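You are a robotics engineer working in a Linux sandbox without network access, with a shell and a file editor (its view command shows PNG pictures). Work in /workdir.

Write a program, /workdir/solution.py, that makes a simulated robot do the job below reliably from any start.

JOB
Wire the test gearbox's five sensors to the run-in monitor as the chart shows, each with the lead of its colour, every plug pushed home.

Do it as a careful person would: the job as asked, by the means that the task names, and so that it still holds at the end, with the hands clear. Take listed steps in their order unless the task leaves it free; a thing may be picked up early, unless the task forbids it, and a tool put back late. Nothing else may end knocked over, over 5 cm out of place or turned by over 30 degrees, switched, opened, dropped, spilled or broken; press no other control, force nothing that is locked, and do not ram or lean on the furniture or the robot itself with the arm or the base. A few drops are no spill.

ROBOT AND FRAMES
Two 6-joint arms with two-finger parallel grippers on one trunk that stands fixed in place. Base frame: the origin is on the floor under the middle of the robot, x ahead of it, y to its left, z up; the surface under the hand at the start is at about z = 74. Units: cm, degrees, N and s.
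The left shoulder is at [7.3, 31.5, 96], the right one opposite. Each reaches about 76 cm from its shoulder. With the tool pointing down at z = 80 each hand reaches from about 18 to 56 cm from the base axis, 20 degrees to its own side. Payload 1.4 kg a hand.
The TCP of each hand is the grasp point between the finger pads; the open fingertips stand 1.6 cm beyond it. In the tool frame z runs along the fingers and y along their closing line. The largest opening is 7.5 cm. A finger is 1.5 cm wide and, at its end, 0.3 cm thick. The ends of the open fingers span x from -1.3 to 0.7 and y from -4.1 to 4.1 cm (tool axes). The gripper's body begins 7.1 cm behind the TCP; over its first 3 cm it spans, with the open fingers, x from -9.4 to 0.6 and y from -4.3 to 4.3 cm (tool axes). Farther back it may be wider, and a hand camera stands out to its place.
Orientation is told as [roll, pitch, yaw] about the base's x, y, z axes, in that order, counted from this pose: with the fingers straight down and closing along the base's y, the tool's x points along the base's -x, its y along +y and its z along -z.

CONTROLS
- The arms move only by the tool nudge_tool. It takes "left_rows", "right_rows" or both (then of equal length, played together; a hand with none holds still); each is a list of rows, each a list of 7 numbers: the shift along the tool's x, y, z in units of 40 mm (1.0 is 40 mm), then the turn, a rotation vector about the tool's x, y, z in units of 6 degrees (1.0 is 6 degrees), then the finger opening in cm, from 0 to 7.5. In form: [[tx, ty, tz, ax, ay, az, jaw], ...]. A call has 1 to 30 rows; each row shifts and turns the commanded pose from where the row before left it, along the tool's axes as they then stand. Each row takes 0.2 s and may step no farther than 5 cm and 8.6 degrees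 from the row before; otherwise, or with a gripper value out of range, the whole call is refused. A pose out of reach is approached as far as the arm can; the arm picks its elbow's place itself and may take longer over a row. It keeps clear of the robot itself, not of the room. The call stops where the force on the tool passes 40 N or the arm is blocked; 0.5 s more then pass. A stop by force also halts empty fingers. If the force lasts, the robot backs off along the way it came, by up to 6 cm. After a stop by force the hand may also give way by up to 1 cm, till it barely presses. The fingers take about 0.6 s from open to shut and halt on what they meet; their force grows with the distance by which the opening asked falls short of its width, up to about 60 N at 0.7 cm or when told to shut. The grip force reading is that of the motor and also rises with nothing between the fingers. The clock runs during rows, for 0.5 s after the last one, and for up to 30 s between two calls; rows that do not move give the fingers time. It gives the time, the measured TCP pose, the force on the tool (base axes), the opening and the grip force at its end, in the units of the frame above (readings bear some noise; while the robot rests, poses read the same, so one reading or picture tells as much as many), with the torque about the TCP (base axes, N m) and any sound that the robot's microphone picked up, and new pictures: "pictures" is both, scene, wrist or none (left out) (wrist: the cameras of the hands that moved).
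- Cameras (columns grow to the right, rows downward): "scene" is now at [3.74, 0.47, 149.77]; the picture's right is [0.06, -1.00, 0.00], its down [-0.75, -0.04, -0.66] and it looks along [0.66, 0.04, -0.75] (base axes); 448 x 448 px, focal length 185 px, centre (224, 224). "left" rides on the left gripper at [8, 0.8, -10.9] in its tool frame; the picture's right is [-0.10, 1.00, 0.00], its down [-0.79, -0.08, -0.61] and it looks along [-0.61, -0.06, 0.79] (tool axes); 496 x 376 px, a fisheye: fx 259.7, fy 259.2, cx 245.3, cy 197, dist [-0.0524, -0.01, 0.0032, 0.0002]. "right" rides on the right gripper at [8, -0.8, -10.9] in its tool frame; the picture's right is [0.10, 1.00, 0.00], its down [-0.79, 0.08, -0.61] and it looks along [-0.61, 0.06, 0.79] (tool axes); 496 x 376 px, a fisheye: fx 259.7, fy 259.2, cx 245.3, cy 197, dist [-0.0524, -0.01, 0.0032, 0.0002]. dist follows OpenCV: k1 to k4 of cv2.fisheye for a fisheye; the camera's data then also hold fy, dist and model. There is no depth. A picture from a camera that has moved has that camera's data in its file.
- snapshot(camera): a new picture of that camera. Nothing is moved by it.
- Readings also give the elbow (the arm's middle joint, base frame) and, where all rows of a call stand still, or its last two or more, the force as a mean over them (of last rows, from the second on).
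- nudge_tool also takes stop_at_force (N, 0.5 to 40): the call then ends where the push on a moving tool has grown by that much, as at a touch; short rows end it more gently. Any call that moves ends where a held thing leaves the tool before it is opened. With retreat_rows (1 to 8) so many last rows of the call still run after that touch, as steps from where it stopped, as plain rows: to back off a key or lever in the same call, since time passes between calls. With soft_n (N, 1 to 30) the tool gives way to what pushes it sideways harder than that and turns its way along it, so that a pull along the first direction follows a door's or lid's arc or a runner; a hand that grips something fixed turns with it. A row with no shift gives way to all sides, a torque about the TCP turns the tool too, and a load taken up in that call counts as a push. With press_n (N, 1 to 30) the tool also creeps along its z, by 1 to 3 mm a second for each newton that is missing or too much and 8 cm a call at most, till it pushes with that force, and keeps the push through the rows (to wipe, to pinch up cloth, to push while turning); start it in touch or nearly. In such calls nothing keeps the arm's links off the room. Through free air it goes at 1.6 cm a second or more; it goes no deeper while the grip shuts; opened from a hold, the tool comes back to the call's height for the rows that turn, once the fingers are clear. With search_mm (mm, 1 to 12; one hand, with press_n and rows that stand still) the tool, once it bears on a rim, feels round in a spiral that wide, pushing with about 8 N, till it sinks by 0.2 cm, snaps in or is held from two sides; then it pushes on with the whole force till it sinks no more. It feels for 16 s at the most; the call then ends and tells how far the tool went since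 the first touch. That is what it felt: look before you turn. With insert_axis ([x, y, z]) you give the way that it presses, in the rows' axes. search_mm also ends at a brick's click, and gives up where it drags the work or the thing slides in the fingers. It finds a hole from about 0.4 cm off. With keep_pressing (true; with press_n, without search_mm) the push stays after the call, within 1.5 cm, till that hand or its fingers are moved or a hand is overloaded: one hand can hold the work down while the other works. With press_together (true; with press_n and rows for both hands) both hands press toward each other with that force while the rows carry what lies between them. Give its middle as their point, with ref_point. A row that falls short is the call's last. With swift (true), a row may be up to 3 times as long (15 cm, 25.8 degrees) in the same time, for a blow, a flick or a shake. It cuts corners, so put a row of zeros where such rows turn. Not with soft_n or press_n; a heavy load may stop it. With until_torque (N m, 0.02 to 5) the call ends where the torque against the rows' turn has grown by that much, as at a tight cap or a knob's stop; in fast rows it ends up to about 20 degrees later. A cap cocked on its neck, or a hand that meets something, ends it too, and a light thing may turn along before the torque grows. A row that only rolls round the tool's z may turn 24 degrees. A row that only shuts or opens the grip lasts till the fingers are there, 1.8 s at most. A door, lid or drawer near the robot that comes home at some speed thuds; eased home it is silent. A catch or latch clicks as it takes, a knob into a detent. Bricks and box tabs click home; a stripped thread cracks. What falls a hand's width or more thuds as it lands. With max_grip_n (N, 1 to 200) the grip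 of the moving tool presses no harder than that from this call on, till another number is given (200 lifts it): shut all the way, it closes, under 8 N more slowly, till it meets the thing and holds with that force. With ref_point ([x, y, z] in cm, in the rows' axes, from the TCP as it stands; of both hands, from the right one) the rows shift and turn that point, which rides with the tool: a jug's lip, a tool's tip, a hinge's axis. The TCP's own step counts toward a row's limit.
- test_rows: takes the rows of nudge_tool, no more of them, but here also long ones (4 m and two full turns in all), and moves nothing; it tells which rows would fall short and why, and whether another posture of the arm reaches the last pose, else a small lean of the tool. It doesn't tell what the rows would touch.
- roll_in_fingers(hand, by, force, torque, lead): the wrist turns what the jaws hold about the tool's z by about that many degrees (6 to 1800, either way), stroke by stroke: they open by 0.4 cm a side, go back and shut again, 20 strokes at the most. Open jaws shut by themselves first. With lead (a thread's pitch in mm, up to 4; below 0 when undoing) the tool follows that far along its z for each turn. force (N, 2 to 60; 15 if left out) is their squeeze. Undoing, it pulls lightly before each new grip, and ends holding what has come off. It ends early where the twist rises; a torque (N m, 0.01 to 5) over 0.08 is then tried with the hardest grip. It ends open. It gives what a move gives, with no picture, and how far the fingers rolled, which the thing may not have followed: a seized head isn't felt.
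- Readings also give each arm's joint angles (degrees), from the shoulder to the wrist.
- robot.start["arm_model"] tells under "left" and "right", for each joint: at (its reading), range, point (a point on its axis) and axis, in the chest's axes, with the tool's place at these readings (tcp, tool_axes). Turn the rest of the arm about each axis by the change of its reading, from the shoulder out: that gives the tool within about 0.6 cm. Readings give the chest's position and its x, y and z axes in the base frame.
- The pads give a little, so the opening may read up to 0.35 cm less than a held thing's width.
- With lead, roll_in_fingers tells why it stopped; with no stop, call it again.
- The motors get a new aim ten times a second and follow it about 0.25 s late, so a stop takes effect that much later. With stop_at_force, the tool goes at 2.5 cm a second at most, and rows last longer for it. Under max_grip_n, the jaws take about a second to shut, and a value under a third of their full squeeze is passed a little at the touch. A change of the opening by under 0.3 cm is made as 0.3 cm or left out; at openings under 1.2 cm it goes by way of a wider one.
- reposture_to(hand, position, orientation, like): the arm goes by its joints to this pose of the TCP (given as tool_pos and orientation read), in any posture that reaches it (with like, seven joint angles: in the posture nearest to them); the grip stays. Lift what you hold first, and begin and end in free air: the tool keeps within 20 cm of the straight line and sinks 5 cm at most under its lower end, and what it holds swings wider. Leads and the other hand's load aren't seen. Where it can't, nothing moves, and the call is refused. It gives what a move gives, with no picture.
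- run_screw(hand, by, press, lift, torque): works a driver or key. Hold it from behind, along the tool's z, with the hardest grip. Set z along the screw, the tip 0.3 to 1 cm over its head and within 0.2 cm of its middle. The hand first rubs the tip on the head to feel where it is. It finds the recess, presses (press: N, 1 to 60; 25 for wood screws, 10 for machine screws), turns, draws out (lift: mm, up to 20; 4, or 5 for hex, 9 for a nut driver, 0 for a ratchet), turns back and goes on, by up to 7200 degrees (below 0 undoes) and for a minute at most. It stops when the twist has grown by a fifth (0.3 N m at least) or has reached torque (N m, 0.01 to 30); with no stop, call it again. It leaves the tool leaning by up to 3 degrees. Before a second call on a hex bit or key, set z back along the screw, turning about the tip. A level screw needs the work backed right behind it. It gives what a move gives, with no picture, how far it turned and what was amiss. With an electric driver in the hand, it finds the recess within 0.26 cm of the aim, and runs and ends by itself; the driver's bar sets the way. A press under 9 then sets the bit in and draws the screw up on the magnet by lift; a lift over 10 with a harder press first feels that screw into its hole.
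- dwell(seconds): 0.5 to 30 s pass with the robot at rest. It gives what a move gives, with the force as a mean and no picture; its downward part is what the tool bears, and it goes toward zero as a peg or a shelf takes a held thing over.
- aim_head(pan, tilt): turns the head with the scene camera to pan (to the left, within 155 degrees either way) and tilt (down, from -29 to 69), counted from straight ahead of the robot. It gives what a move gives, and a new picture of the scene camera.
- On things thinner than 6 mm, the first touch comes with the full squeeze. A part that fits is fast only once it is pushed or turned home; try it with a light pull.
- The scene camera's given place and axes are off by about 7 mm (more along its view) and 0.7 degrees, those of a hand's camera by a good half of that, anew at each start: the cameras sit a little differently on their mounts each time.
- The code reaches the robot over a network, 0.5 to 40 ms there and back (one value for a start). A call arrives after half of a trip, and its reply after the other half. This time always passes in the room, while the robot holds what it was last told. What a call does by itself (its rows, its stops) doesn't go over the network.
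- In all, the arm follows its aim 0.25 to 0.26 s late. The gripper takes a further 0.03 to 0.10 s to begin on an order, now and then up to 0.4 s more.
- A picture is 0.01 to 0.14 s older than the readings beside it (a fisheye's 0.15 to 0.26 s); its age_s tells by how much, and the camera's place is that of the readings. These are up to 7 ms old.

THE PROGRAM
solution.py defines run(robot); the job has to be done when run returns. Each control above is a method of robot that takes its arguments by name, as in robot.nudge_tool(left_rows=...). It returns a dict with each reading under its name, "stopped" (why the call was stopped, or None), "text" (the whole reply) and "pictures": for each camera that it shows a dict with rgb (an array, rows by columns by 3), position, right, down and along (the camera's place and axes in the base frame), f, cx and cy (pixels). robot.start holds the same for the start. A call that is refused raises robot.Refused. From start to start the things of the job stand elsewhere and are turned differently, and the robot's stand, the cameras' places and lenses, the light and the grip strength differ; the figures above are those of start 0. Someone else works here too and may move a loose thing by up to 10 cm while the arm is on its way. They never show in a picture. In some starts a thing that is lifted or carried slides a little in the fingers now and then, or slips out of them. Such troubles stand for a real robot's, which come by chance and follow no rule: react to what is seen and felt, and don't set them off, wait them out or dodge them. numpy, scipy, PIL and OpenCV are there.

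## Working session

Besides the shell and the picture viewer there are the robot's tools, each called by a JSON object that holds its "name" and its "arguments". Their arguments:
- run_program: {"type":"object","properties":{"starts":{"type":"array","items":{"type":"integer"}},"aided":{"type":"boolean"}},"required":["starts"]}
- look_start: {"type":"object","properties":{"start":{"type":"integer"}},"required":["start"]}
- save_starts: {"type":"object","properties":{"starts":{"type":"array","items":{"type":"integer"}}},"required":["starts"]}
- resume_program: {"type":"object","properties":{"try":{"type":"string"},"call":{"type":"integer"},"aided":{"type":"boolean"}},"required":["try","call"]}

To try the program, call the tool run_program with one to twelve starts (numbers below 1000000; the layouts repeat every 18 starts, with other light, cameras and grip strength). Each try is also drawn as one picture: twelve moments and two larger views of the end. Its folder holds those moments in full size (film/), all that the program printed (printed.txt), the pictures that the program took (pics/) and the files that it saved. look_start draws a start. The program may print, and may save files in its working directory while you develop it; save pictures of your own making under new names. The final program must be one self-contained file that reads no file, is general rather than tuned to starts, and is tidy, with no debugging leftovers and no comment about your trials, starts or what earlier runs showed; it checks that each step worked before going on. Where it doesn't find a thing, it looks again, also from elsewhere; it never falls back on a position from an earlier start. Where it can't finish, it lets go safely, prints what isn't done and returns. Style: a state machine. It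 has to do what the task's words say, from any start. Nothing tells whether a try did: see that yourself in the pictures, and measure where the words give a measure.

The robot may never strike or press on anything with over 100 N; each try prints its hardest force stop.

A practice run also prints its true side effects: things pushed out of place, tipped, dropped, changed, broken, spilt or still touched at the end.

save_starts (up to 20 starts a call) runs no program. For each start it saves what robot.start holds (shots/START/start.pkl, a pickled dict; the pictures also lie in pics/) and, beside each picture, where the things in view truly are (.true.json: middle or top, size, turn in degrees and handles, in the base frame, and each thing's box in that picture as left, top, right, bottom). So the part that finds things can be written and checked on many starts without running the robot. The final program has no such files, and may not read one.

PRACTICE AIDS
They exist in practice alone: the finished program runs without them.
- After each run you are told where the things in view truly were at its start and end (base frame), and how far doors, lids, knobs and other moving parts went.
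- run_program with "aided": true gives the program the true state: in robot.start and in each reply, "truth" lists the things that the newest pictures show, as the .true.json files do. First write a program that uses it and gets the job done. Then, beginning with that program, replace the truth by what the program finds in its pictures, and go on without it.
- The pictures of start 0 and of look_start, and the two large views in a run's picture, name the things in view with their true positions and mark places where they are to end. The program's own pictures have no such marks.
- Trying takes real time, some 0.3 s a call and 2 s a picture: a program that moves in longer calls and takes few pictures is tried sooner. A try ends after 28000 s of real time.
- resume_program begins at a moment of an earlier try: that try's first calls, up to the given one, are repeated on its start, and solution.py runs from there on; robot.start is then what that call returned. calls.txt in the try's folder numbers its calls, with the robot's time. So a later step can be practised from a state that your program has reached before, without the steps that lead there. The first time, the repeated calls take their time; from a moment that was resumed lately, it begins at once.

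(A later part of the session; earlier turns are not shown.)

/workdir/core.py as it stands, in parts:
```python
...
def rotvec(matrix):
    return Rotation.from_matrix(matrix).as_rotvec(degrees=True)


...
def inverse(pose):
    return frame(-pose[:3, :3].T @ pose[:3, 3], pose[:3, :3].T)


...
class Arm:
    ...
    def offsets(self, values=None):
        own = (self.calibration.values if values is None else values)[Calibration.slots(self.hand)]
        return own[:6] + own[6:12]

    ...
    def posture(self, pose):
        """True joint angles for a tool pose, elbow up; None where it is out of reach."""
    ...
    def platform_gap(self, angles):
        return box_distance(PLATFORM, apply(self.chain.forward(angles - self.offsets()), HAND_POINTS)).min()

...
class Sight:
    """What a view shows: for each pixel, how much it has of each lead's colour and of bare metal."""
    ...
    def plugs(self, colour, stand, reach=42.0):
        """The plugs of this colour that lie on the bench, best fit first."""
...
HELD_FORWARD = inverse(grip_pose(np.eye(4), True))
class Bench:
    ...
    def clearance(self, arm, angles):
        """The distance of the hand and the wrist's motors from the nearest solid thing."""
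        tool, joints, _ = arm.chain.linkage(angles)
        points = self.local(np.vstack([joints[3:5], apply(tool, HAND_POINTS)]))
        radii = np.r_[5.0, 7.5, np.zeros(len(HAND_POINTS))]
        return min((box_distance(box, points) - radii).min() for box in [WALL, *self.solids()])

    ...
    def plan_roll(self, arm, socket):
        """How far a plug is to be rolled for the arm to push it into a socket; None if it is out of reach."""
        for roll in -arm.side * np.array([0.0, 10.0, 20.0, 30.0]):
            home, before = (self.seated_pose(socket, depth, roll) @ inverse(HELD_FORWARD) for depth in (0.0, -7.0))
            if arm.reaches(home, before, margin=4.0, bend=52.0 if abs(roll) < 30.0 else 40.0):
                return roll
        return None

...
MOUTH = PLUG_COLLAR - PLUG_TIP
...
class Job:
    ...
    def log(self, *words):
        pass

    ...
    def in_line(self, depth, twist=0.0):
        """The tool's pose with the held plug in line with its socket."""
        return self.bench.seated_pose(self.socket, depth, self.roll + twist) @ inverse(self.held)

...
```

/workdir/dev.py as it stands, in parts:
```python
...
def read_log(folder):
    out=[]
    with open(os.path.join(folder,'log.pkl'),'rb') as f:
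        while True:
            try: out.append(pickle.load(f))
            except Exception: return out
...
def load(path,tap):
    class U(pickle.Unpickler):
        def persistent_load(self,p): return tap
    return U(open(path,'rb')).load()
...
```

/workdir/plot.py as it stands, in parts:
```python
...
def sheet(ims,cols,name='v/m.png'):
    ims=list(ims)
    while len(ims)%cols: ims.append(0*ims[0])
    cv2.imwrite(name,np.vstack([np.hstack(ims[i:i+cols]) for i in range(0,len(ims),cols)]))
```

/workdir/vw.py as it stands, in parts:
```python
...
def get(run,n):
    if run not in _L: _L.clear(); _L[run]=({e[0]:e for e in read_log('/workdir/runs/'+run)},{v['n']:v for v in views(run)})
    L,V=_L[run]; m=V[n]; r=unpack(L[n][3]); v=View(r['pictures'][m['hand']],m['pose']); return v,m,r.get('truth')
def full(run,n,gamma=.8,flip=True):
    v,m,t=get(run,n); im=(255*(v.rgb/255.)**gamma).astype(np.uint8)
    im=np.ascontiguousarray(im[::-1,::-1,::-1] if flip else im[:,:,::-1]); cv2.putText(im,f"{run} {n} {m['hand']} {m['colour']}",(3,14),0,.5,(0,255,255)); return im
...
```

```bash
cd /workdir; cat vw.py; grep -n "white" runs/039_start12/dev.txt | head -20 | cut -c1-200; sed -n '/^[0-9][0-9] survey/p' runs/039_start12/dev.txt | cut -c1-260 | head; grep survey runs/039_start12/dev.txt | tail -32 | cut -c1-200
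```

```text
import sys; sys.path[:0]=['/workdir']
from core import *
from dev import *
def views(run):
    out=[]
    with open(f'/workdir/runs/{run}/views.pkl','rb') as f:
        while True:
            try: out.append(pickle.load(f))
            except Exception: return out
_L={}
def get(run,n):
    if run not in _L: _L.clear(); _L[run]=({e[0]:e for e in read_log('/workdir/runs/'+run)},{v['n']:v for v in views(run)})
    L,V=_L[run]; m=V[n]; r=unpack(L[n][3]); v=View(r['pictures'][m['hand']],m['pose']); return v,m,r.get('truth')
def full(run,n,gamma=.8,flip=True):
    v,m,t=get(run,n); im=(255*(v.rgb/255.)**gamma).astype(np.uint8)
    im=np.ascontiguousarray(im[::-1,::-1,::-1] if flip else im[:,:,::-1]); cv2.putText(im,f"{run} {n} {m['hand']} {m['colour']}",(3,14),0,.5,(0,255,255)); return im
if __name__=='__main__':
    from plot import sheet
    ims=[]
    for a in sys.argv[1:]:
        if '_' in a: run=a
        else: ims.append(full(run,int(a)))
    sheet(ims,3)
1:4 chart {yellow:[0,7] red:[1,6] blue:[2,8] green:[3,5] white:[4,9]} 0.40 [[47.82 -3.14 -0.1 ],[47.89 -3.39  0.04]]
8:54 lead yellow [[-99.25,yellow],[0.35,red],[0.67,blue],[1.43,green],[20.80,white]]
55:133 lead red [[0.36,red],[1.22,blue],[1.35,green],[21.01,white]]
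108:224 lead green [[1.23,blue],[0.18,green],[20.34,white]]
189:373 lead blue [[1.30,blue],[20.15,white]]
273:510 lead white [[20.15,white]]
285:552 lead white [[220.15,white]]
305:619 !! Not done: the white lead is not home in OIL; the white lead is not home in CH 5
306:619 !! END None 8 {'yellow': 1, 'red': 3, 'blue': 3, 'green': 4, 'white': 20, None: 0} 619 calls 1590 s 69 cpu
25 survey -9.00 36.00 {red:[<39.5,45.5,74.75,165>,<40.6,50.2,74.75,165>] green:[<40.9,23.3,74.75,164>,<42.4,27.9,74.75,164>]}
28 survey -9.00 54.00 {red:[<39.6,45.6,74.75,167>,<40.7,50.2,74.75,166>] green:[<42.0,28.1,74.75,165>,<40.7,23.5,74.75,165>]}
50 survey -9.00 -24.00 {yellow:[<53.3,-33.7,74.75,147>] blue:[<43.5,-44.2,74.75,-154>,<41.5,-39.9,74.75,-155>]}
53 survey -9.00 -42.00 {yellow:[<50.0,-38.0,74.75,147>,<52.4,-34.1,74.75,144>] blue:[<43.5,-44.9,74.75,-155>,<41.6,-40.4,74.75,-155>]}
57 survey 0.93 -34.90 {yellow:[<50.1,-38.1,74.75,147>,<52.7,-34.1,74.75,147>]}
75 survey -10.00 -16.00 {yellow:[<44.7,-13.9,74.75,-62>]}
227 survey -6.81 31.05 {green:[<42.1,28.1,74.75,164>,<40.9,23.5,74.75,165>]}
247 survey -7.00 48.00 {green:[<41.7,40.9,74.75,30>]}
278 survey 1.01 49.99 {green:[<44.9,34.5,74.75,175>]}
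293 survey -10.00 50.00 {green:[<40.0,40.0,74.75,173>]}
308 survey -10.00 50.00 {green:[<40.1,39.8,74.75,171>]}
340 survey 4.00 -41.98 {green:[<49.2,-42.7,74.75,10>]}
376 survey -5.57 -41.91 {blue:[<44.4,-32.8,74.75,96>,<31.5,-35.3,74.75,153>]}
391 survey -10.03 -32.30 {blue:[<34.0,-35.5,74.75,155>,<41.9,-30.9,74.75,115>]}
459 survey -11.00 -32.00 {blue:[<33.8,-24.5,74.75,-72>]}
484 survey -10.00 -32.00 {blue:[<38.9,-34.7,74.75,-95>]}
513 survey -10.00 4.00 {}
518 survey -10.00 20.00 {}
521 survey -10.00 -12.00 {}
524 survey -10.00 36.00 {}
528 survey -10.00 -28.00 {}
532 survey -10.00 52.00 {}
536 survey -10.00 -44.00 {}
540 survey 4.00 50.00 {}
544 survey 4.00 -40.00 {}
548 survey 16.00 50.00 {}
552 survey 16.00 -40.00 {}
555 survey -10.00 4.00 {}
559 survey -10.00 20.00 {}
562 survey -10.00 -12.00 {}
565 survey -10.00 36.00 {}
569 survey -10.00 -28.00 {}
573 survey -10.00 52.00 {}
577 survey -10.00 -44.00 {}
581 survey 4.00 50.00 {}
585 survey 4.00 -40.00 {}
589 survey 16.00 50.00 {}
593 survey 16.00 -40.00 {}
```

```bash
cd /workdir; python vw.py 039_start12 28 532 540 039_start1 320 326 339
```

```text
(no output)
```

View /workdir/v/m.png

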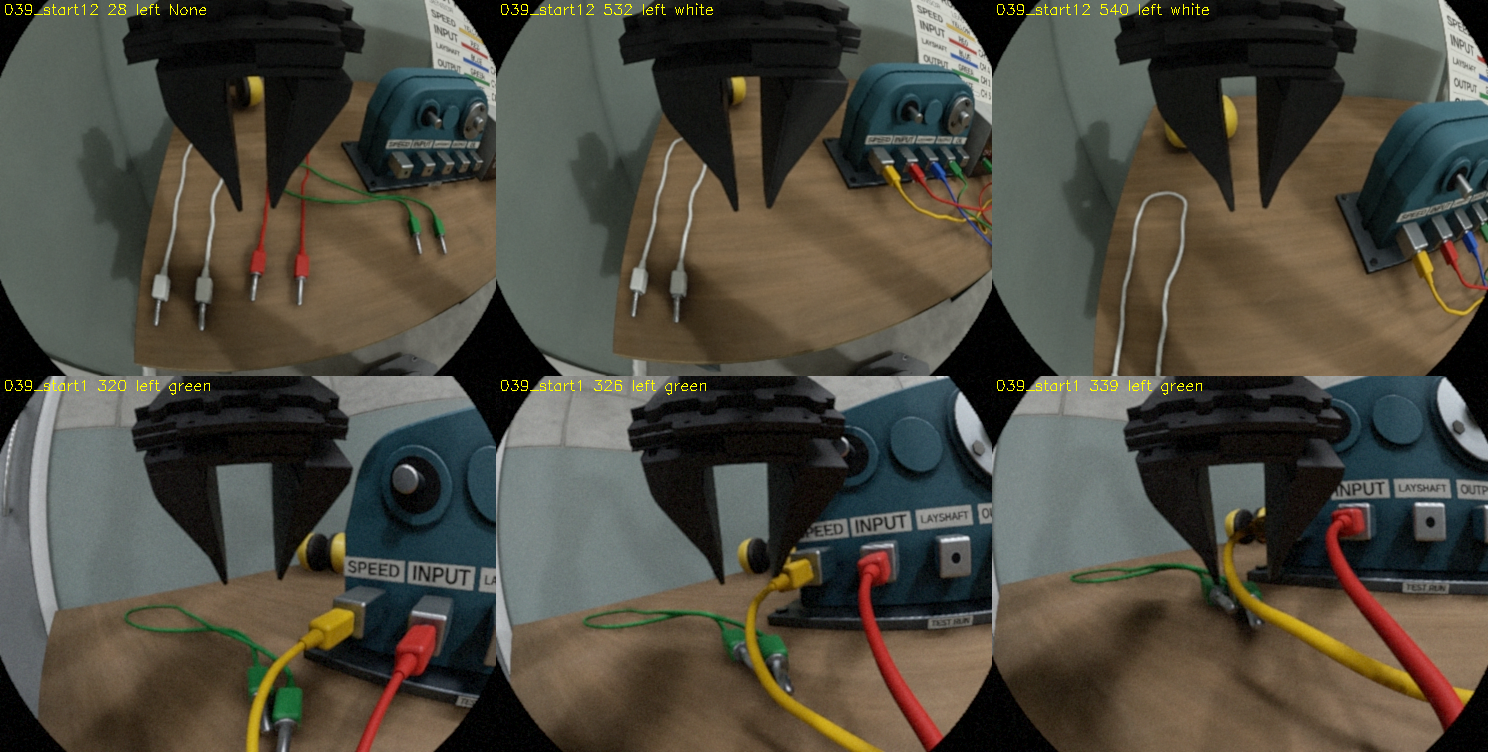

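```bash
cd /workdir; cat > cl.py <<'EOF'
import sys; sys.path[:0]=['/workdir']
from dev import *
run=sys.argv[1]; L={e[0]:e for e in read_log('/workdir/runs/'+run)}
for a in sys.argv[2:]:
    lo,hi=(a.split('-')*2)[:2]
    for n in range(int(lo),int(hi)+1):
        _,name,kw,r=L[n]
        if name=='snapshot': continue
        if isinstance(r,str): print(n,name,r); continue
        h='left' if 'left_rows' in kw or kw.get('hand')=='left' else 'right' if 'right_rows' in kw or kw.get('hand')=='right' else h
        rows=kw.get(h+'_rows',[])
        print(n,name,h,len(rows),'rows',r[h+'_tool_pos'],r[h+'_orientation'],'F',r[h+'_contact_force'],'w',r[h+'_gripper_width'],'g',r[h+'_grasp_force'],r.get('heard') or '',(r['stopped'] or '')[:60], np.round(r[h+'_joint angles']))
EOF
python cl.py 039_start1 64-73 324-328 365-367; python cl.py 039_start8 350-358;  sed -n '/^3[45][0-9] /p' runs/039_start8/dev.txt | cut -c1-200; sed -n '/^[78][0-9] /p' runs/039_start1/dev.txt | cut -c1-200
```

```text
64 nudge_tool right 12 rows [39.73, -31.82, 81.6] [4.1, -41.5, -28.8] F [0.5, -1.1, 2.2] w 2.9 g 0.0   [  2.   8.   0. 146. -13. 106.  23.]
65 dwell right 0 rows [39.77, -31.82, 81.61] [4.2, -41.6, -28.9] F [0.6, -0.9, 2.5] w 2.9 g 0.1   [  2.   8.   0. 146. -13. 106.  23.]
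67 nudge_tool right 10 rows [39.24, -31.33, 75.91] [4.5, -41.4, -26.3] F [0.4, -0.3, 1.7] w 2.9 g 0.1   [  2.  22.   0. 150. -32. 104.  22.]
68 dwell right 0 rows [39.23, -31.32, 75.91] [4.5, -41.4, -26.3] F [0.5, 0.5, 1.5] w 2.9 g 0.2   [  2.  22.   0. 150. -32. 104.  22.]
70 nudge_tool right 3 rows [39.33, -31.72, 74.89] [4.4, -41.4, -26.5] F [0.4, 0.4, -0.8] w 2.9 g 0.1  stopped in row 3 (right hand): the force on the tool passed  [  1.  25.   0. 150. -35. 104.  21.]
71 nudge_tool right 2 rows [39.32, -31.7, 74.88] [4.4, -41.4, -26.5] F [0.5, 0.0, -0.1] w 2.9 g 0.1   [  1.  25.   0. 150. -35. 104.  21.]
72 nudge_tool right 8 rows [37.98, -31.61, 84.08] [4.1, -41.4, -27.0] F [0.2, -0.8, -2.8] w 2.9 g 0.0   [  2.  -1.   0. 148.  -6. 105.  22.]
73 reposture_to right 0 rows [37.96, -31.64, 84.05] [4.0, -41.3, -27.0] F [0.2, 0.2, 0.7] w 2.9 g 0.0   [  2.  -1.   0. 148.  -6. 105.  22.]
324 nudge_tool left 8 rows [42.69, 28.34, 80.67] [3.0, -51.7, 37.6] F [-19.1, -4.8, 30.4] w 2.76 g 0.1   [ 16.  20.   0. 137. -11. 132.  42.]
325 dwell left 0 rows [42.7, 28.38, 80.69] [3.1, -51.9, 37.6] F [-19.3, -4.9, 29.6] w 2.76 g 0.1   [ 17.  20.   0. 137. -11. 132.  42.]
327 nudge_tool left 3 rows [42.7, 28.47, 81.2] [3.8, -52.7, 37.6] F [-2.4, -1.5, 6.1] w 2.83 g 0.0  stopped in row 3 (left hand): the force on the tool passed i [ 17.  20.   0. 137. -10. 133.  43.]
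328 nudge_tool left 2 rows [42.71, 28.46, 81.22] [3.9, -52.7, 37.4] F [-2.8, -1.3, 4.9] w 2.83 g 0.1   [ 17.  19.   0. 137. -10. 133.  42.]
365 nudge_tool left 8 rows [45.57, 28.24, 81.42] [-6.6, -55.0, 47.7] F [-9.1, -0.5, 18.8] w 2.27 g 0.0   [ 16.  22.   0. 134. -16. 133.  44.]
366 nudge_tool left 2 rows [45.41, 28.39, 81.39] [-5.5, -55.4, 47.1] F [-10.6, -0.6, 20.0] w 2.8 g 0.0   [ 16.  22.   0. 134. -16. 133.  44.]
367 nudge_tool left 5 rows [42.42, 27.91, 82.38] [-1.3, -48.7, 41.2] F [0.9, -0.4, -2.2] w 2.87 g 0.1   [ 16.  15.   0. 136.  -4. 128.  44.]
350 nudge_tool left 13 rows [38.96, 37.35, 82.46] [0.1, -43.9, 19.8] F [-0.8, 0.7, 1.7] w 2.91 g 0.0   [-10.   5.   0. 149. -18.  97.   7.]
351 dwell left 0 rows [38.97, 37.34, 82.46] [0.1, -43.9, 19.8] F [-0.1, 1.4, 1.6] w 2.91 g 0.2   [-10.   5.   0. 149. -18.  97.   7.]
353 nudge_tool left 10 rows [39.44, 37.57, 76.38] [0.0, -42.0, 18.7] F [0.7, -1.3, 2.8] w 2.91 g 0.0   [-11.  22.   0. 149. -33.  95.   6.]
354 dwell left 0 rows [39.43, 37.58, 76.37] [0.0, -42.0, 18.8] F [0.8, -0.6, 2.4] w 2.91 g 0.1   [-11.  22.   0. 149. -33.  95.   6.]
356 nudge_tool left 3 rows [38.99, 37.73, 75.17] [0.0, -42.7, 20.1] F [-0.2, -1.0, -0.1] w 2.91 g 0.1  stopped in row 3 (left hand): the force on the tool passed i [-11.  25.   0. 151. -38.  96.   7.]
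357 nudge_tool left 2 rows [39.0, 37.72, 75.17] [0.0, -42.7, 20.1] F [-0.6, -0.1, 0.2] w 2.91 g 0.1   [-11.  25.   0. 151. -38.  96.   7.]
358 nudge_tool left 8 rows [37.66, 37.61, 84.83] [-0.2, -42.6, 19.0] F [-0.6, -0.8, -1.5] w 2.91 g 0.0   [-12.  -2.   0. 148.  -8.  95.   5.]
340 pushed 12.00 -1.48 [-0.3   0.05] [-3.7  3.9 -0.5] 
341 pushed 15.00 -0.57 [-0.39  0.07] [-3.5  4.4 -0.6] snap
346 seat 6 [8] -0.17 0.96 1.00  T [48.0, -8.2, 79.0]/-179/90
349 survey -7.00 46.00 {red:[<40.1,38.1,74.75,20>]}
352 hover <40.1,38.2,74.75,19> 0.80 0.00 True 45.00 left
352 above <40.6,38.3,74.51,19> 1.81 -0.38 0.95
355 low <40.5,38.3,74.48,20> 0.16 0.94  T [41.2, 38.5, 74.7]/-156/90
356 !! red, take_plug: stopped in row 3 (left hand): the force on the tool passed its limit at 40 N (the readings are from after the stop); the commanded pose is now the measured one
70 !! yellow, take_plug: stopped in row 3 (right hand): the force on the tool passed its limit at 40 N (the readings are from after the stop); the commanded pose is now the measured one
76 survey -8.30 -29.07 {yellow:[<41.2,-31.4,74.75,158>,<39.5,-35.8,74.75,162>]}
79 hover <39.6,-35.8,74.75,162> 0.70 0.00 False 45.00 right
79 above <39.2,-35.7,74.87,163> -1.25 1.45 0.89
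82 low <39.2,-35.9,74.75,163> 0.79 0.62  T [38.2, -31.1, 74.7]/-203/90 [36.2, -35.6, 74.7]/-200/90
84 gripping [ 0.09 -0.05  0.07] [-0.8 -0.7  1.4]
85 gripped 1.40 False False
85 spot <39.1,-20.5,74.75,-80> None 0.56
87 hung 0.24  T [42.4, -29.7, 81.8]/-16/5 [34.1, -31.7, 134.8]/-185/36
88 over spot
89 laid  T [42.0, -17.2, 74.7]/-178/90 [29.7, -4.8, 107.9]/-136/78
```

```bash
cd /workdir; python - <<'EOF'
from dev import *
for run,n in (('039_start1',70),('039_start8',356),('039_start8',133),('039_start8',527)):
    L={e[0]:e for e in read_log('runs/'+run)}
    print(np.round(list(L[n][2].values())[0],2)[-6:]); print(L[n][3]['text'][:1500]); print()
print(L[0][3]['arm_model']['left']['range'])
EOF
```

```text
[[-0.17 -0.08  0.35  0.06 -0.27  0.24  2.9 ]
 [ 0.    0.    0.    0.    0.    0.    2.9 ]
 [ 0.    0.    0.    0.    0.    0.    2.9 ]]
time: 98.0
left_tool_pos: [28.69, 44.28, 96.17]
left_orientation: [1.5, -23.0, 30.6]
left_contact_force: [-0.1, 0.6, 0.0]
left_mean force: [0.37, -0.14, 0.82]
left_ft_torque: [-0.04, -0.01, 0.02]
left_gripper_width: 1.5
left_grasp_force: 0.1
left_joint angles: [-31.3, -12.4, 0.0, 120.2, 49.2, 91.2, -0.7]
left_elbow: [2.9, 28.09, 121.79]
right_tool_pos: [39.33, -31.72, 74.89]
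right_orientation: [4.4, -41.4, -26.5]
right_contact_force: [0.4, 0.4, -0.8]
right_mean force: [-3.73, 2.12, 5.7]
right_ft_torque: [0.01, -0.04, 0.03]
right_gripper_width: 2.9
right_grasp_force: 0.1
right_joint angles: [1.2, 25.2, 0.0, 150.2, -35.0, 103.8, 21.1]
right_elbow: [19.18, -29.71, 119.91]
right joints allow a turn about the tool's z of: [100.0, -150.0]
chest position: [0.01, 0.02, 96.01]
chest axes: [[1.0, 0.0, 0.0], [0.0, 1.0, 0.0], [0.0, 0.0, 1.0]]
head pan, tilt: [13.9, 53.9]
stops so far: 1, the hardest at 40 N
stopped in row 3 (right hand): the force on the tool passed its limit at 40 N (the readings are from after the stop); the commanded pose is now the measured one

[[ 0.2   0.18  0.19 -0.5  -0.32 -0.49  2.9 ]
 [ 0.    0.    0.    0.    0.    0.    2.9 ]
 [ 0.    0.    0.    0.    0.    0.    2.9 ]]
time: 722.9
left_tool_pos: [38.99, 37.73, 75.17]
left_orientation: [0.0, -42.7, 20.1]
left_contact_force: [-0.2, -1.0, -0.1]
left_mean force: [-1.78, -1.65, 5.93]
left_ft_torque: [-0.02, -0.04, -0.03]
left_gripper_width: 2.91
left_grasp_force: 0.1
left_joint angles: [-11.0, 25.2, 0.0, 150.9, -38.5, 96.1, 6.7]
left_elbow: [19.0, 32.48, 119.9]
right_tool_pos: [27.81, -43.85, 95.89]
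right_orientation: [2.0, -19.5, -37.6]
right_contact_force: [-0.7, 0.4, 0.4]
right_mean force: [-0.05, 0.3, -0.06]
right_ft_torque: [0.02, 0.04, 0.01]
right_gripper_width: 2.98
right_grasp_force: 0.1
right_joint angles: [-33.5, -11.4, 0.0, 119.4, 52.4, 89.3, 3.9]
right_elbow: [3.29, -28.2, 121.89]
left joints allow a turn about the tool's z of: [130.0, -110.0]
chest position: [0.01, -0.0, 96.0]
chest axes: [[1.0, 0.0, 0.0], [0.0, 1.0, 0.0], [0.0, 0.0, 1.0]]
head pan, tilt: [13.9, 54.1]
stops so far: 3, the hardest at 40 N
stopped in row 3 (left hand): the force on the tool passed its limit at 40 N (the readings are from after the stop); the commanded pose is now the measured one

[[ 0.39 -0.15 -0.56  0.56  0.93  0.48  0.  ]
 [ 0.68  0.08 -0.06  0.19  0.88 -0.06  0.  ]
 [ 0.7   0.02 -0.01 -0.25  0.41  0.79  0.  ]
 [ 0.7  -0.04  0.02 -0.25  0.41  0.79  0.  ]
 [ 0.    0.    0.    0.    0.    0.    0.  ]
 [ 0.    0.    0.    0.    0.    0.    0.  ]]
time: 246.5
left_tool_pos: [46.13, -13.12, 79.9]
left_orientation: [-0.7, -41.3, 1.7]
left_contact_force: [-1.9, 0.5, -0.1]
left_ft_torque: [0.01, 0.0, -0.13]
left_gripper_width: 1.4
left_grasp_force: 57.2
left_joint angles: [53.1, 65.0, 0.0, 50.9, 36.6, 122.1, 46.4]
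left_elbow: [21.6, 9.28, 107.22]
right_tool_pos: [28.16, -43.68, 95.96]
right_orientation: [1.9, -19.8, -37.7]
right_contact_force: [-0.1, -0.3, -0.3]
right_ft_torque: [0.01, 0.03, -0.01]
right_gripper_width: 1.49
right_grasp_force: 0.1
right_joint angles: [-32.6, -11.3, 0.0, 119.2, 52.2, 89.8, 4.7]
right_elbow: [3.29, -28.3, 121.9]
left joints allow a turn about the tool's z of: [170.0, -70.0]
chest position: [0.01, -0.0, 96.0]
chest axes: [[1.0, 0.0, 0.0], [0.0, 1.0, 0.0], [0.0, 0.0, 1.0]]
head pan, tilt: [13.9, 54.1]
stops so far: 1, the hardest at 40 N
stopped in row 17 (left hand): the force on the tool passed its limit at 40 N (the readings are from after the stop); the commanded pose is now the measured one

[[0. 0. 0. 0. 0. 0. 0.]
 [0. 0. 0. 0. 0. 0. 0.]]
time: 1038.9
left_tool_pos: [27.61, 43.66, 96.0]
left_orientation: [-0.3, -19.0, 32.5]
left_contact_force: [0.1, -0.7, 0.0]
left_mean force: [-1.09, -0.99, -1.12]
left_ft_torque: [0.02, 0.0, 0.01]
left_gripper_width: 3.29
left_grasp_force: 0.0
left_joint angles: [-32.5, -11.5, 0.0, 119.1, 53.3, 89.7, 0.0]
left_elbow: [3.3, 28.31, 121.88]
right_tool_pos: [45.41, -23.77, 80.15]
right_orientation: [4.4, -44.9, -6.4]
right_contact_force: [-3.0, 1.0, 4.2]
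right_mean force: [-2.14, 0.3, 3.7]
right_ft_torque: [-0.03, -0.03, -0.06]
right_gripper_width: 1.43
right_grasp_force: 57.1
right_joint angles: [10.9, 20.6, 0.0, 137.2, -22.3, 97.9, 12.3]
right_elbow: [17.1, -27.9, 120.69]
right joints allow a turn about the tool's z of: [110.0, -130.0]
chest position: [-0.01, -0.0, 96.0]
chest axes: [[1.0, 0.0, 0.0002], [0.0, 1.0, 0.0], [-0.0002, 0.0, 1.0]]
head pan, tilt: [13.9, 54.1]
heard: snap
stops so far: 4, the hardest at 40 N
stopped in row 1 (right hand): the force on the tool passed its limit at 40 N (the readings are from after the stop); the commanded pose is now the measured one

[[-148.0, 173.0], [-88.0, 118.0], [0.0, 0.0], [2.0, 175.0], [-88.0, 88.0], [2.0, 178.0], [-118.0, 118.0]]
```

```bash
cd /workdir; for s in 3 11 12; do echo == $s; grep -B7 -A5 "slipped out" runs/039_start$s/dev.txt | cut -c1-170; done
```

```text
== 3
417 survey -8.47 42.45 {green:[<37.9,33.4,74.75,-120>,<40.2,33.4,74.75,-90>]}
420 hover <39.8,33.2,74.75,-93> 0.71 6.00 True 45.00 left
420 above <39.7,33.4,74.73,-92> -0.07 0.50 0.82
423 low <39.7,33.3,74.73,-91> -1.65 0.76  T [35.9, 31.9, 74.7]/60/89 [38.9, 31.7, 75.1]/87/96
426 gripping [ 0.43 -0.02  0.21] [0.1 0.7 2.5]
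427 gripped 1.36 True True
427 spot <50.2,41.7,74.75,58> 5 0.10
428 !! green, lay_out: the plug slipped out
434 survey -10.27 41.78 {green:[<37.4,33.9,74.75,-129>,<41.2,32.6,74.75,-96>]}
437 hover <40.8,32.7,74.75,-97> 0.81 6.00 True 45.00 left
437 above <40.8,32.3,74.47,-97> 1.47 -0.08 0.93
440 low <40.8,32.4,74.53,-96> 0.44 0.59  T [35.1, 32.6, 74.7]/51/90 [39.9, 31.0, 74.9]/83/93
441 gripping [-0.1  -0.13 -0.01] [1.4 0.4 1.4]
== 11
523 survey -5.90 -42.87 {blue:[<43.0,-44.8,74.75,162>,<41.5,-49.3,74.75,162>]}
526 hover <41.7,-49.5,74.75,162> 0.75 0.00 False 45.00 right
526 above <41.3,-49.4,74.92,162> -2.04 0.84 0.86
529 low <41.4,-49.4,74.74,162> -0.02 0.82  T [40.6, -44.8, 74.7]/-199/90 [39.1, -49.3, 74.7]/-199/90
530 gripping [ 0.13 -0.06  0.13] [-1.7  1.2  0.7]
531 gripped 1.39 False False
531 spot <49.7,-39.7,74.75,-56> None 0.14
532 !! blue, lay_out: the plug slipped out
538 survey -5.86 -42.92 {blue:[<43.1,-44.6,74.75,151>,<47.4,-44.8,74.75,113>]}
541 hover <43.3,-44.9,74.75,151> 0.73 0.00 False 45.00 right
541 above <42.9,-44.6,74.96,152> -2.15 0.57 0.86
544 low <42.9,-44.7,74.72,152> -1.20 0.61  T [40.8, -44.5, 74.7]/-210/90 [46.0, -44.2, 74.7]/-249/88
545 gripping [0.06 0.03 0.01] [-2.1  1.4  1.5]
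== 12
136 survey -9.23 48.55 {red:[<39.4,45.7,74.75,166>,<40.4,50.3,74.75,166>]}
139 hover <39.7,45.7,74.75,167> 0.73 0.00 False 45.00 left
139 above <39.7,45.6,74.40,166> -1.39 -0.81 0.76
142 low <39.2,45.7,74.73,166> -1.18 0.75  T [38.3, 50.6, 74.7]/-194/90 [37.1, 45.9, 74.7]/-194/90
143 gripping [-0.15 -0.09 -0.02] [ 0.4 -0.9  1.8]
144 gripped 1.39 False False
144 spot <41.8,45.0,74.75,75> None 0.27
145 !! red, lay_out: the plug slipped out
151 survey -8.35 53.30 {red:[<40.7,50.3,74.75,166>,<39.2,46.7,74.75,164>]}
154 hover <40.9,50.4,74.75,166> 0.73 0.00 False 45.00 left
154 above <40.7,50.3,74.49,166> -0.22 -0.21 0.72
157 low <40.3,50.4,74.81,166> -0.90 0.78  T [38.3, 50.6, 74.7]/-194/90 [36.8, 47.1, 74.7]/-197/90
158 gripping [-0.03 -0.03  0.02] [0.1 0.2 1.7]
--
376 survey -5.57 -41.91 {blue:[<44.4,-32.8,74.75,96>,<31.5,-35.3,74.75,153>]}
379 hover <44.2,-32.5,74.75,95> 0.78 -6.00 True 45.00 right
379 above <44.2,-32.4,74.68,95> 2.53 1.24 0.99
382 low <44.3,-32.5,74.70,95> 0.79 0.93  T [29.4, -34.0, 74.7]/-207/90 [43.7, -30.7, 74.7]/-264/90
383 gripping [-0.06 -0.11 -0.02] [-3.1  1.8  0.8]
384 gripped 1.39 True True
384 spot <36.5,-35.0,74.75,-89> 2 1.09
385 !! blue, lay_out: the plug slipped out
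391 survey -10.03 -32.30 {blue:[<34.0,-35.5,74.75,155>,<41.9,-30.9,74.75,115>]}
394 hover <41.4,-30.7,74.75,114> 0.82 -24.00 True 45.00 right
394 above <41.4,-30.9,74.88,113> 3.27 0.67 0.94
397 low <41.6,-30.8,74.76,113> 1.35 0.98  T [31.6, -34.6, 74.7]/-206/90 [40.4, -29.2, 74.7]/-244/90
398 gripping [-0.15  0.03 -0.05] [-1.1  2.5  1.2]
```

```bash
cd /workdir; for s in 2 3 5 7 11 12; do echo == $s; grep -B9 "askew" runs/039_start$s/dev.txt | grep -v -E "survey|hover|gripping|over spot| spot "| cut -c1-170; done
```

```text
== 2
842 gripped 1.40 True True
844 rehearsed -2.16 [-0.12 -1.  ]
847 held [5,9] 1.40 0.67 [-0.51 -0.16  0.06] -0.16 -2.52 [-0.09 -1.48]  T [42.9, -23.9, 77.5]/4/92 [48.0, 6.0, 79.0]/0/90
848 rehearsed -0.87 [0.19 0.29]
849 at mouth -0.37 [-0.44  0.33] [-4.1  5.3  1.4]
850 entered -0.13 [-1.13  0.32] [-1.7 -2.2 -1.5]
851 drawn 3.00 -1.80
852 rehearsed -2.06 [-0.02 -0.97]
855 held [5,9] 1.40 0.70 [ 0.02 -0.    0.01] -3.41 -2.03 [-0.1 -1.2]  T [43.4, -24.1, 77.5]/4/92 [48.0, 6.0, 79.0]/0/90
855 !! white, aim: the plug sits askew in the fingers
== 3
172 low <42.7,42.7,75.16,77> 10.94 0.91  T [36.4, -11.9, 74.8]/57/90 [42.5, 44.7, 74.9]/-104/88
174 gripped 1.36 True True
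176 hung 0.41  T [40.8, 0.2, 83.0]/-63/26 [39.9, -0.8, 146.1]/-222/177
178 laid  T [36.0, 18.0, 74.7]/-48/90 [38.4, -4.6, 116.8]/-226/128
180 rehearsed -2.35 [ 0.69 -1.09]
183 held [8,7,5,3,2] 1.36 0.68 [ 0.05 -0.01 -0.24] -11.22 -1.93 [ 0.2  -0.31]  T [35.0, 17.2, 74.9]/-72/90 [44.0, -13.0, 78.1]/-180/108
183 !! red, aim: the plug sits askew in the fingers
--
651 above <31.5,-26.0,75.44,-97> -0.01 53.47 0.94
654 low <31.2,-26.1,75.43,-97> -1.39 0.68  T [48.0, 12.2, 79.0]/-180/90 [30.2, -26.7, 75.0]/83/90
658 gripped 1.40 True True
660 rehearsed -2.22 [-0.13 -1.04]
663 held [8] 1.36 0.86 [-0.35 -0.05 -0.12] -0.93 -2.56 [-0.16 -1.31]  T [48.0, 12.2, 79.0]/-180/90 [42.9, -23.8, 77.6]/-178/91
663 !! blue, aim: the plug sits askew in the fingers
--
669 set down  T [48.0, 12.2, 79.0]/-180/90 [52.9, 46.9, 74.7]/-135/90
675 above <52.7,46.2,74.39,45> 4.14 2.60 0.99
678 low <52.6,46.3,74.36,45> 3.37 0.96  T [48.0, 12.2, 79.0]/-180/90 [52.9, 46.9, 74.7]/-135/90
682 gripped 1.40 True True
685 rehearsed -2.25 [-0.3  -1.07]
688 held [8] 1.40 0.78 [-0.33 -0.06 -0.09] -2.77 -2.60 [ 0.04 -1.12]  T [48.0, 12.2, 79.0]/-180/90 [42.9, -23.6, 77.7]/-180/92
688 !! blue, aim: the plug sits askew in the fingers
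== 5
462 set down  T [37.9, 46.3, 74.7]/21/89
468 above <39.6,44.1,74.96,108> 4.79 1.77 0.94
471 low <39.6,44.2,74.99,109> 4.56 0.98  T [37.9, 46.3, 74.7]/21/89
473 gripped 1.38 True True
476 rehearsed -2.12 [-0.12 -1.03]
479 held [5,9] 1.38 0.82 [-0.07 -0.02 -0.18] -3.82 -2.19 [-0.25 -1.13]  T [48.0, 6.0, 79.0]/-180/90 [43.1, -24.1, 77.6]/8/93
479 !! white, aim: the plug sits askew in the fingers
== 7
228 seat 2 [3,4,1] 0.06 0.92 0.99  T [45.5, 54.2, 74.8]/-131/79 [48.0, 17.2, 79.0]/0/90
234 above <43.6,53.9,75.06,47> 11.90 -8.64 0.93
237 low <43.6,53.9,74.99,47> 10.84 0.94  T [45.5, 54.2, 74.8]/-131/79 [48.0, 17.2, 79.0]/0/90
240 gripped 1.42 True True
243 rehearsed -2.34 [ 0.2  -1.18]
246 held [4,5,6,8,9] 1.39 0.77 [-0.3  -0.03  0.12] -5.76 -2.61 [ 0.31 -0.65]  T [42.4, -18.4, 78.1]/-181/95 [48.0, 17.2, 79.0]/0/90
246 !! blue, aim: the plug sits askew in the fingers
== 11
315 set down  T [52.0, 51.3, 74.8]/-89/90
321 above <50.2,51.1,75.28,92> 5.11 2.22 1.00
324 low <50.2,51.1,75.19,92> 4.52 0.98  T [52.0, 51.3, 74.8]/-89/90
326 gripped 1.38 True True
329 rehearsed -2.32 [-0.25 -1.15]
332 held [9] 1.38 0.91 [ 0.05 -0.01 -0.28] -5.50 -2.27 [-0.06 -1.06]  T [43.3, -24.0, 77.6]/11/95 [48.0, 6.0, 79.0]/0/90
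332 !! white, aim: the plug sits askew in the fingers
--
338 set down  T [52.4, 51.4, 74.8]/-112/90 [48.0, 6.0, 79.0]/0/90
344 above <50.8,51.3,75.11,97> 3.52 1.74 1.00
347 low <50.8,51.4,75.05,96> 2.88 0.98  T [52.4, 51.4, 74.8]/-112/90
349 gripped 1.38 True True
352 rehearsed -2.25 [-0.31 -1.13]
355 held [9] 1.38 0.88 [-0.19 -0.01 -0.11] -3.02 -2.27 [-0.01 -0.98]  T [43.3, -23.9, 77.8]/8/94 [48.0, 6.0, 79.0]/0/90
355 !! white, aim: the plug sits askew in the fingers
== 12
462 above <33.6,-24.7,74.53,-73> 1.69 -1.28 1.00
465 low <33.7,-24.6,74.57,-72> 0.84 0.89  T [33.8, -25.8, 74.7]/-72/90 [48.0, 17.2, 79.0]/0/89
467 gripped 1.39 True True
469 rehearsed -2.09 [-0.06 -0.83]
472 held [9,4] 1.39 0.62 [ 0.01  0.02 -0.41] -1.33 -1.91 [-0.28 -1.06]  T [42.9, -18.9, 78.2]/1/117 [48.0, 17.2, 79.0]/0/90
473 rehearsed -2.03 [-0.51 -1.03]
476 held [8,9,4] 1.39 0.84 [-0.4   0.   -0.42] -6.33 -2.47 [-0.7  -1.33]  T [42.7, -19.3, 77.9]/1/115 [48.0, 17.2, 79.0]/0/90
476 !! blue, aim: the plug sits askew in the fingers
```

```bash
cd /workdir; cat > ak.py <<'EOF'
import sys; sys.path[:0]=['/workdir']
from core import *
from dev import *
class R: Refused=Exception
for run,n in (('2',855),('3',183),('3',663),('3',688),('5',479),('7',246),('11',332),('11',355),('12',476)):
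    j=load(f'runs/039_start{run}/ck/{n:04d}_recover.pkl',R()); a=j.arm
    d=inverse(j.held)@HELD_FORWARD
    print(run,n,a.hand,j.socket,j.roll,'held vs nominal',(inverse(HELD_FORWARD)@j.held)[:3,3],rotvec((inverse(HELD_FORWARD)@j.held)[:3,:3]))
    for depth in (0,MOUTH-1):
        p=j.in_line(depth); q=a.posture(p)
        print('    ',None if q is None else (np.round(q-a.offsets()),round(j.bench.clearance(a,q),2),round(a.platform_gap(q),1)))
    for s in (7,8,9): print('      plan',s,j.bench.plan_roll(a,s),end='')
    print()
EOF
python ak.py
```

```text
2 855 left 9 -30.0 held vs nominal [-0.46 -0.16 -0.02] [-0.   -3.66  0.11]
     (array([ 55.,  65.,  58.,   5., 108.,  58.]), np.float64(-0.31), np.float64(12.8))
     (array([ 59.,  60.,  69.,   1., 110.,  61.]), np.float64(3.69), np.float64(8.7))
      plan 7 -0.0      plan 8 -10.0      plan 9 -30.0
3 183 left 6 -0.0 held vs nominal [ 0.07 -0.01 -0.17] [  0.   -11.42  -0.02]
     None
     (array([ 55.,  65.,  47.,  49., 119.,  50.]), np.float64(3.44), np.float64(10.1))
      plan 7 -20.0      plan 8 -30.0      plan 9 None
3 663 left 8 -30.0 held vs nominal [-0.4  -0.05 -0.32] [-0.   -0.72  0.05]
     (array([ 55.,  68.,  53.,  12., 114.,  58.]), np.float64(0.01), np.float64(13.7))
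     (array([ 59.,  62.,  65.,   7., 116.,  60.]), np.float64(0.88), np.float64(9.8))
      plan 7 -20.0      plan 8 -30.0      plan 9 None
3 688 left 8 -30.0 held vs nominal [-0.24 -0.06 -0.09] [-0.   -2.69  0.15]
     (array([ 55.,  69.,  51.,  14., 112.,  58.]), np.float64(0.07), np.float64(13.7))
     (array([ 59.,  62.,  64.,   8., 114.,  60.]), np.float64(0.9), np.float64(9.7))
      plan 7 -20.0      plan 8 -30.0      plan 9 None
5 479 left 9 -30.0 held vs nominal [-0.11 -0.02 -0.19] [-0.   -3.7   0.13]
     (array([ 53.,  69.,  51.,  15., 107.,  55.]), np.float64(0.03), np.float64(14.2))
     (array([ 57.,  63.,  64.,  10., 109.,  58.]), np.float64(4.03), np.float64(10.2))
      plan 7 -0.0      plan 8 -20.0      plan 9 -30.0
7 246 left 8 -20.0 held vs nominal [-0.13 -0.03  0.18] [-0.01 -6.98  0.15]
     (array([ 53.,  62.,  59.,  18., 109.,  50.]), np.float64(-0.06), np.float64(13.2))
     (array([ 56.,  56.,  71.,  13., 111.,  53.]), np.float64(1.23), np.float64(9.2))
      plan 7 -0.0      plan 8 -20.0      plan 9 -30.0
11 332 left 9 -30.0 held vs nominal [-0.03 -0.01 -0.29] [ 0.02 -5.56 -0.31]
     (array([ 55.,  65.,  58.,   9., 106.,  61.]), np.float64(-0.1), np.float64(12.8))
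     (array([ 58.,  59.,  69.,   4., 109.,  64.]), np.float64(3.72), np.float64(8.8))
      plan 7 -0.0      plan 8 -10.0      plan 9 -30.0
11 355 left 9 -30.0 held vs nominal [-0.3  -0.01 -0.14] [ 0.   -2.88 -0.12]
     (array([ 55.,  65.,  59.,   6., 109.,  61.]), np.float64(0.04), np.float64(12.9))
     (array([ 59.,  59.,  70.,   2., 111.,  63.]), np.float64(4.04), np.float64(8.8))
      plan 7 -0.0      plan 8 -10.0      plan 9 -30.0
12 476 right 8 0.0 held vs nominal [-0.56  0.02 -0.88] [-0.02 -7.58  0.32]
     (array([ 18.,  25., 121.,  -1., 100.,  16.]), np.float64(-0.07), np.float64(14.3))
     (array([ 20.,  19., 131.,  -4., 102.,  18.]), np.float64(2.24), np.float64(10.3))
      plan 7 0.0      plan 8 0.0      plan 9 0.0
```

```bash
cd /workdir; cat hv3.py; sed -n '/^46[5-9] /,/^50[0-9] seat/p' runs/039_start12/dev.txt | cut -c1-170; python hv3.py 039_start12 472 476 039_start3 183
```

```text
from vw import *
from plot import sheet
ims=[]
def draw(v,poses,Z=5,w=48,h=42):
    c=v.project(poses[0][:3,3])
    im=cv2.getRectSubPix(v.rgb,(2*w+1,2*h+1),(float(c[0]),float(c[1]))); im=(255*(im/255.)**.8).astype(np.uint8)
    im=np.ascontiguousarray(cv2.resize(im,None,fx=Z,fy=Z,interpolation=cv2.INTER_CUBIC)[:,:,::-1])
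    f=lambda p:tuple(np.round((p-c+[w,h]+.5)*Z).astype(int).tolist())
    for pose,col in zip(poses,[(0,255,0),(0,0,255),(255,0,0)]):
        for p in v.project(apply(pose,body_outline(v,pose)[0])): cv2.circle(im,f(p),1,col,-1)
        cv2.circle(im,f(v.project(apply(pose,[PLUG_TIP,0,0]))),3,col,1); cv2.circle(im,f(v.project(apply(pose,[-2.8,0,0]))),3,col,1)
    return np.ascontiguousarray(im[::-1,::-1])
if __name__=='__main__':
  for a in sys.argv[1:]:
    if '_' in a: run=a; continue
    v,m,t=get(run,int(a)); p0=m['tool']@m['held']
    p1,_,share=trace_plug(Sight(v),m['colour'],p0,spread(.4,0.06,0.3,0.7,7.0,0.7))
    im=draw(v,[p0,p1]); cv2.putText(im,f"{run} {a} {share:.2f} {rotvec((inverse(p0)@p1)[:3,:3])[1]:.1f}",(3,14),0,.5,(0,255,255)); ims.append(im)
  sheet(ims,3)
465 low <33.7,-24.6,74.57,-72> 0.84 0.89  T [33.8, -25.8, 74.7]/-72/90 [48.0, 17.2, 79.0]/0/89
466 gripping [ 0.03 -0.18  0.04] [-1.5 -1.2  1.5]
467 gripped 1.39 True True
469 rehearsed -2.09 [-0.06 -0.83]
472 held [9,4] 1.39 0.62 [ 0.01  0.02 -0.41] -1.33 -1.91 [-0.28 -1.06]  T [42.9, -18.9, 78.2]/1/117 [48.0, 17.2, 79.0]/0/90
473 rehearsed -2.03 [-0.51 -1.03]
476 held [8,9,4] 1.39 0.84 [-0.4   0.   -0.42] -6.33 -2.47 [-0.7  -1.33]  T [42.7, -19.3, 77.9]/1/115 [48.0, 17.2, 79.0]/0/90
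476 !! blue, aim: the plug sits askew in the fingers
477 placing <39.1,-35.0,74.75,-74>
481 set down  T [37.9, -36.0, 74.8]/-96/90 [48.0, 17.2, 79.0]/0/90
484 survey -10.00 -32.00 {blue:[<38.9,-34.7,74.75,-95>]}
487 hover <38.4,-34.4,74.75,-95> 0.87 12.00 True 45.00 right
487 above <38.4,-34.6,74.61,-95> 2.95 -1.28 0.96
490 low <38.5,-34.7,74.63,-94> 1.21 0.87  T [37.9, -36.0, 74.8]/-96/90 [48.0, 17.2, 79.0]/0/90
492 gripping [-0.01 -0.1   0.05] [-0.4  0.8  0.6]
493 gripped 1.39 True True
495 rehearsed -2.00 [-0.2  -0.74]
498 held [9,8,4] 1.36 0.81 [0.05 0.01 0.02] 0.77 -1.76 [-0.21 -0.74]  T [43.6, -18.8, 78.3]/1/92 [48.0, 17.2, 79.0]/0/90
499 rehearsed -0.86 [0.08 0.6 ]
500 at mouth -0.18 [-0.08 -0.03] [-2.7 -0.9 -0.8]
501 entered 0.64 [ 0.13 -0.12] [-4.1 -1.9  1.6]
502 pushed 12.00 -1.74 [0.14 0.1 ] [ 4.2  0.8 -9.9] thudthud
503 pushed 15.00 -1.46 [0.15 0.11] [ 3.3 -0.1 -8.1] thudthud
504 pushed 17.00 -0.84 [0.13 0.18] [  6.1  -0.3 -12.6] thudthud
505 pushed 19.00 -0.34 [0.1  0.21] [ 2.1 -0.5 -9.4] thudthudsnap
510 seat 8 [9] -0.10 0.97 1.00  T [48.0, -18.6, 79.0]/0/91 [48.0, 17.2, 79.0]/0/90
510 lead white [[20.15,white]]
513 survey -10.00 4.00 {}
518 survey -10.00 20.00 {}
521 survey -10.00 -12.00 {}
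524 survey -10.00 36.00 {}
528 survey -10.00 -28.00 {}
532 survey -10.00 52.00 {}
536 survey -10.00 -44.00 {}
540 survey 4.00 50.00 {}
544 survey 4.00 -40.00 {}
548 survey 16.00 50.00 {}
552 survey 16.00 -40.00 {}
552 lead white [[220.15,white]]
555 survey -10.00 4.00 {}
559 survey -10.00 20.00 {}
562 survey -10.00 -12.00 {}
565 survey -10.00 36.00 {}
569 survey -10.00 -28.00 {}
573 survey -10.00 52.00 {}
577 survey -10.00 -44.00 {}
581 survey 4.00 50.00 {}
585 survey 4.00 -40.00 {}
589 survey 16.00 50.00 {}
593 survey 16.00 -40.00 {}
596 seat 8 [9] -0.09 0.93 1.00  T [48.0, -18.6, 79.0]/0/91 [48.0, 17.2, 79.0]/0/90
599 seat 7 [9,4] -0.08 0.97 0.99  T [48.0, 27.8, 79.0]/0/90 [48.0, -13.4, 79.0]/0/90
602 seat 6 [4,9] -0.08 0.97 0.99  T [48.0, 22.6, 79.0]/-124/90 [48.0, -8.2, 79.0]/-137/90
605 seat 5 [4,9] -0.10 0.90 1.00  T [48.0, 11.6, 79.0]/-180/90 [48.0, -3.0, 79.0]/0/90
609 seat 3 [4] -0.04 0.88 1.00  T [48.0, 11.6, 79.0]/-180/90 [48.0, -3.0, 79.0]/0/90
612 seat 2 [4] -0.04 0.76 0.99  T [48.0, -18.6, 79.0]/0/91 [48.0, 17.2, 79.0]/0/90
615 seat 1 [4] 0.02 0.91 0.98  T [48.0, 22.6, 79.0]/-124/90 [48.0, -8.2, 79.0]/-137/90
618 seat 0 [] -0.08 0.91 0.99  T [48.0, 27.8, 79.0]/0/90 [48.0, -13.4, 79.0]/0/90
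619 !! Not done: the white lead is not home in OIL; the white lead is not home in CH 5
619 !! END None 8 {'yellow': 1, 'red': 3, 'blue': 3, 'green': 4, 'white': 20, None: 0} 619 calls 1590 s 69 cpu
```

View /workdir/v/m.png

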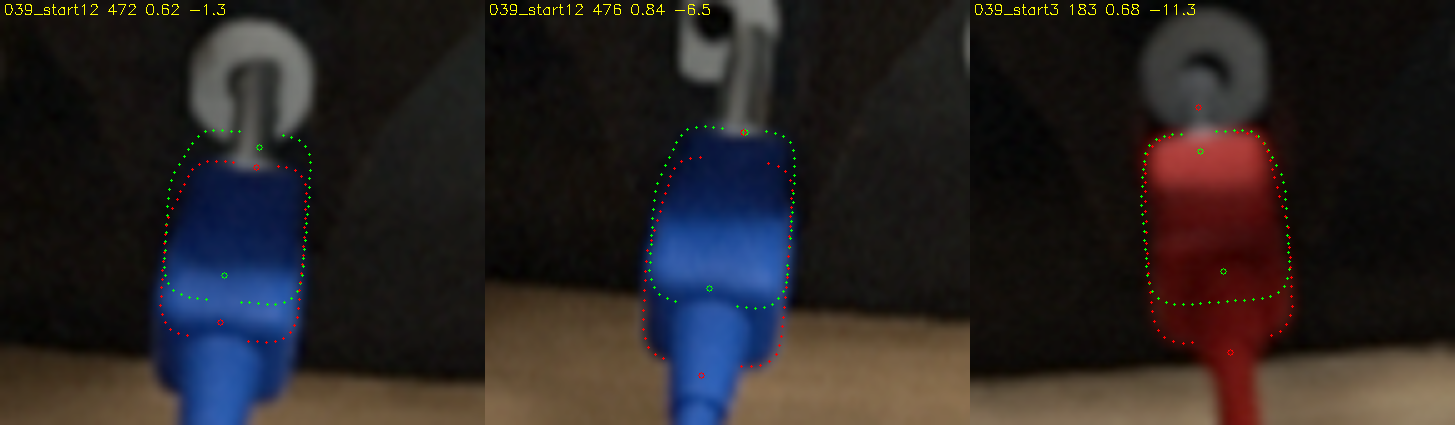

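```bash
cd /workdir; cat > wd.py <<'EOF'
from vw import *
from plot import sheet
ims=[]
for a in sys.argv[1:]:
    if '_' in a: run=a; continue
    v,m,t=get(run,int(a)); s=Sight(v)
    tr=[x['centre'] for x in t if x['name']=='white plug']
    logs=np.log(cv2.GaussianBlur(v.rgb.astype(np.float32),(0,0),.6)+6); warm,cool,light=logs[...,0]-logs[...,1],logs[...,1]-logs[...,2],logs.max(2)
    wood=(warm>.11)&(warm<.42)&(cool>.18)&(cool<.62)&(light>4)
    print(run,a,'wood',[round(float(np.median(p[wood])),2) for p in (warm,cool,light)],[(round(f,2),round(g,2),p[:2,3]) for f,g,p in s.plugs('white',m['stand'])],tr)
    for px in ((496-161,376-288),(496-204,376-290)) if a=='28' else (): print(v.rgb[px[1],px[0]],warm[px[1],px[0]],cool[px[1],px[0]],light[px[1],px[0]])
    ims+= [full(run,int(a))]+[cv2.cvtColor((255*x[::-1,::-1]).astype(np.uint8),cv2.COLOR_GRAY2BGR) for x in (s.grey,s.maps['white'])]
sheet(ims,3)
EOF
python wd.py 039_start12 28 532
```

```text
039_start12 28 wood [0.23, 0.38, 4.48] [] [[35.6, 61.0, 74.7], [35.3, 56.3, 74.7]]
[144 147 140] -0.023349762 0.046698093 5.031882
[101 104  94] -0.028870583 0.09364128 4.703628
039_start12 532 wood [0.22, 0.38, 4.58] [] [[35.6, 61.0, 74.7], [35.3, 56.3, 74.7]]
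```

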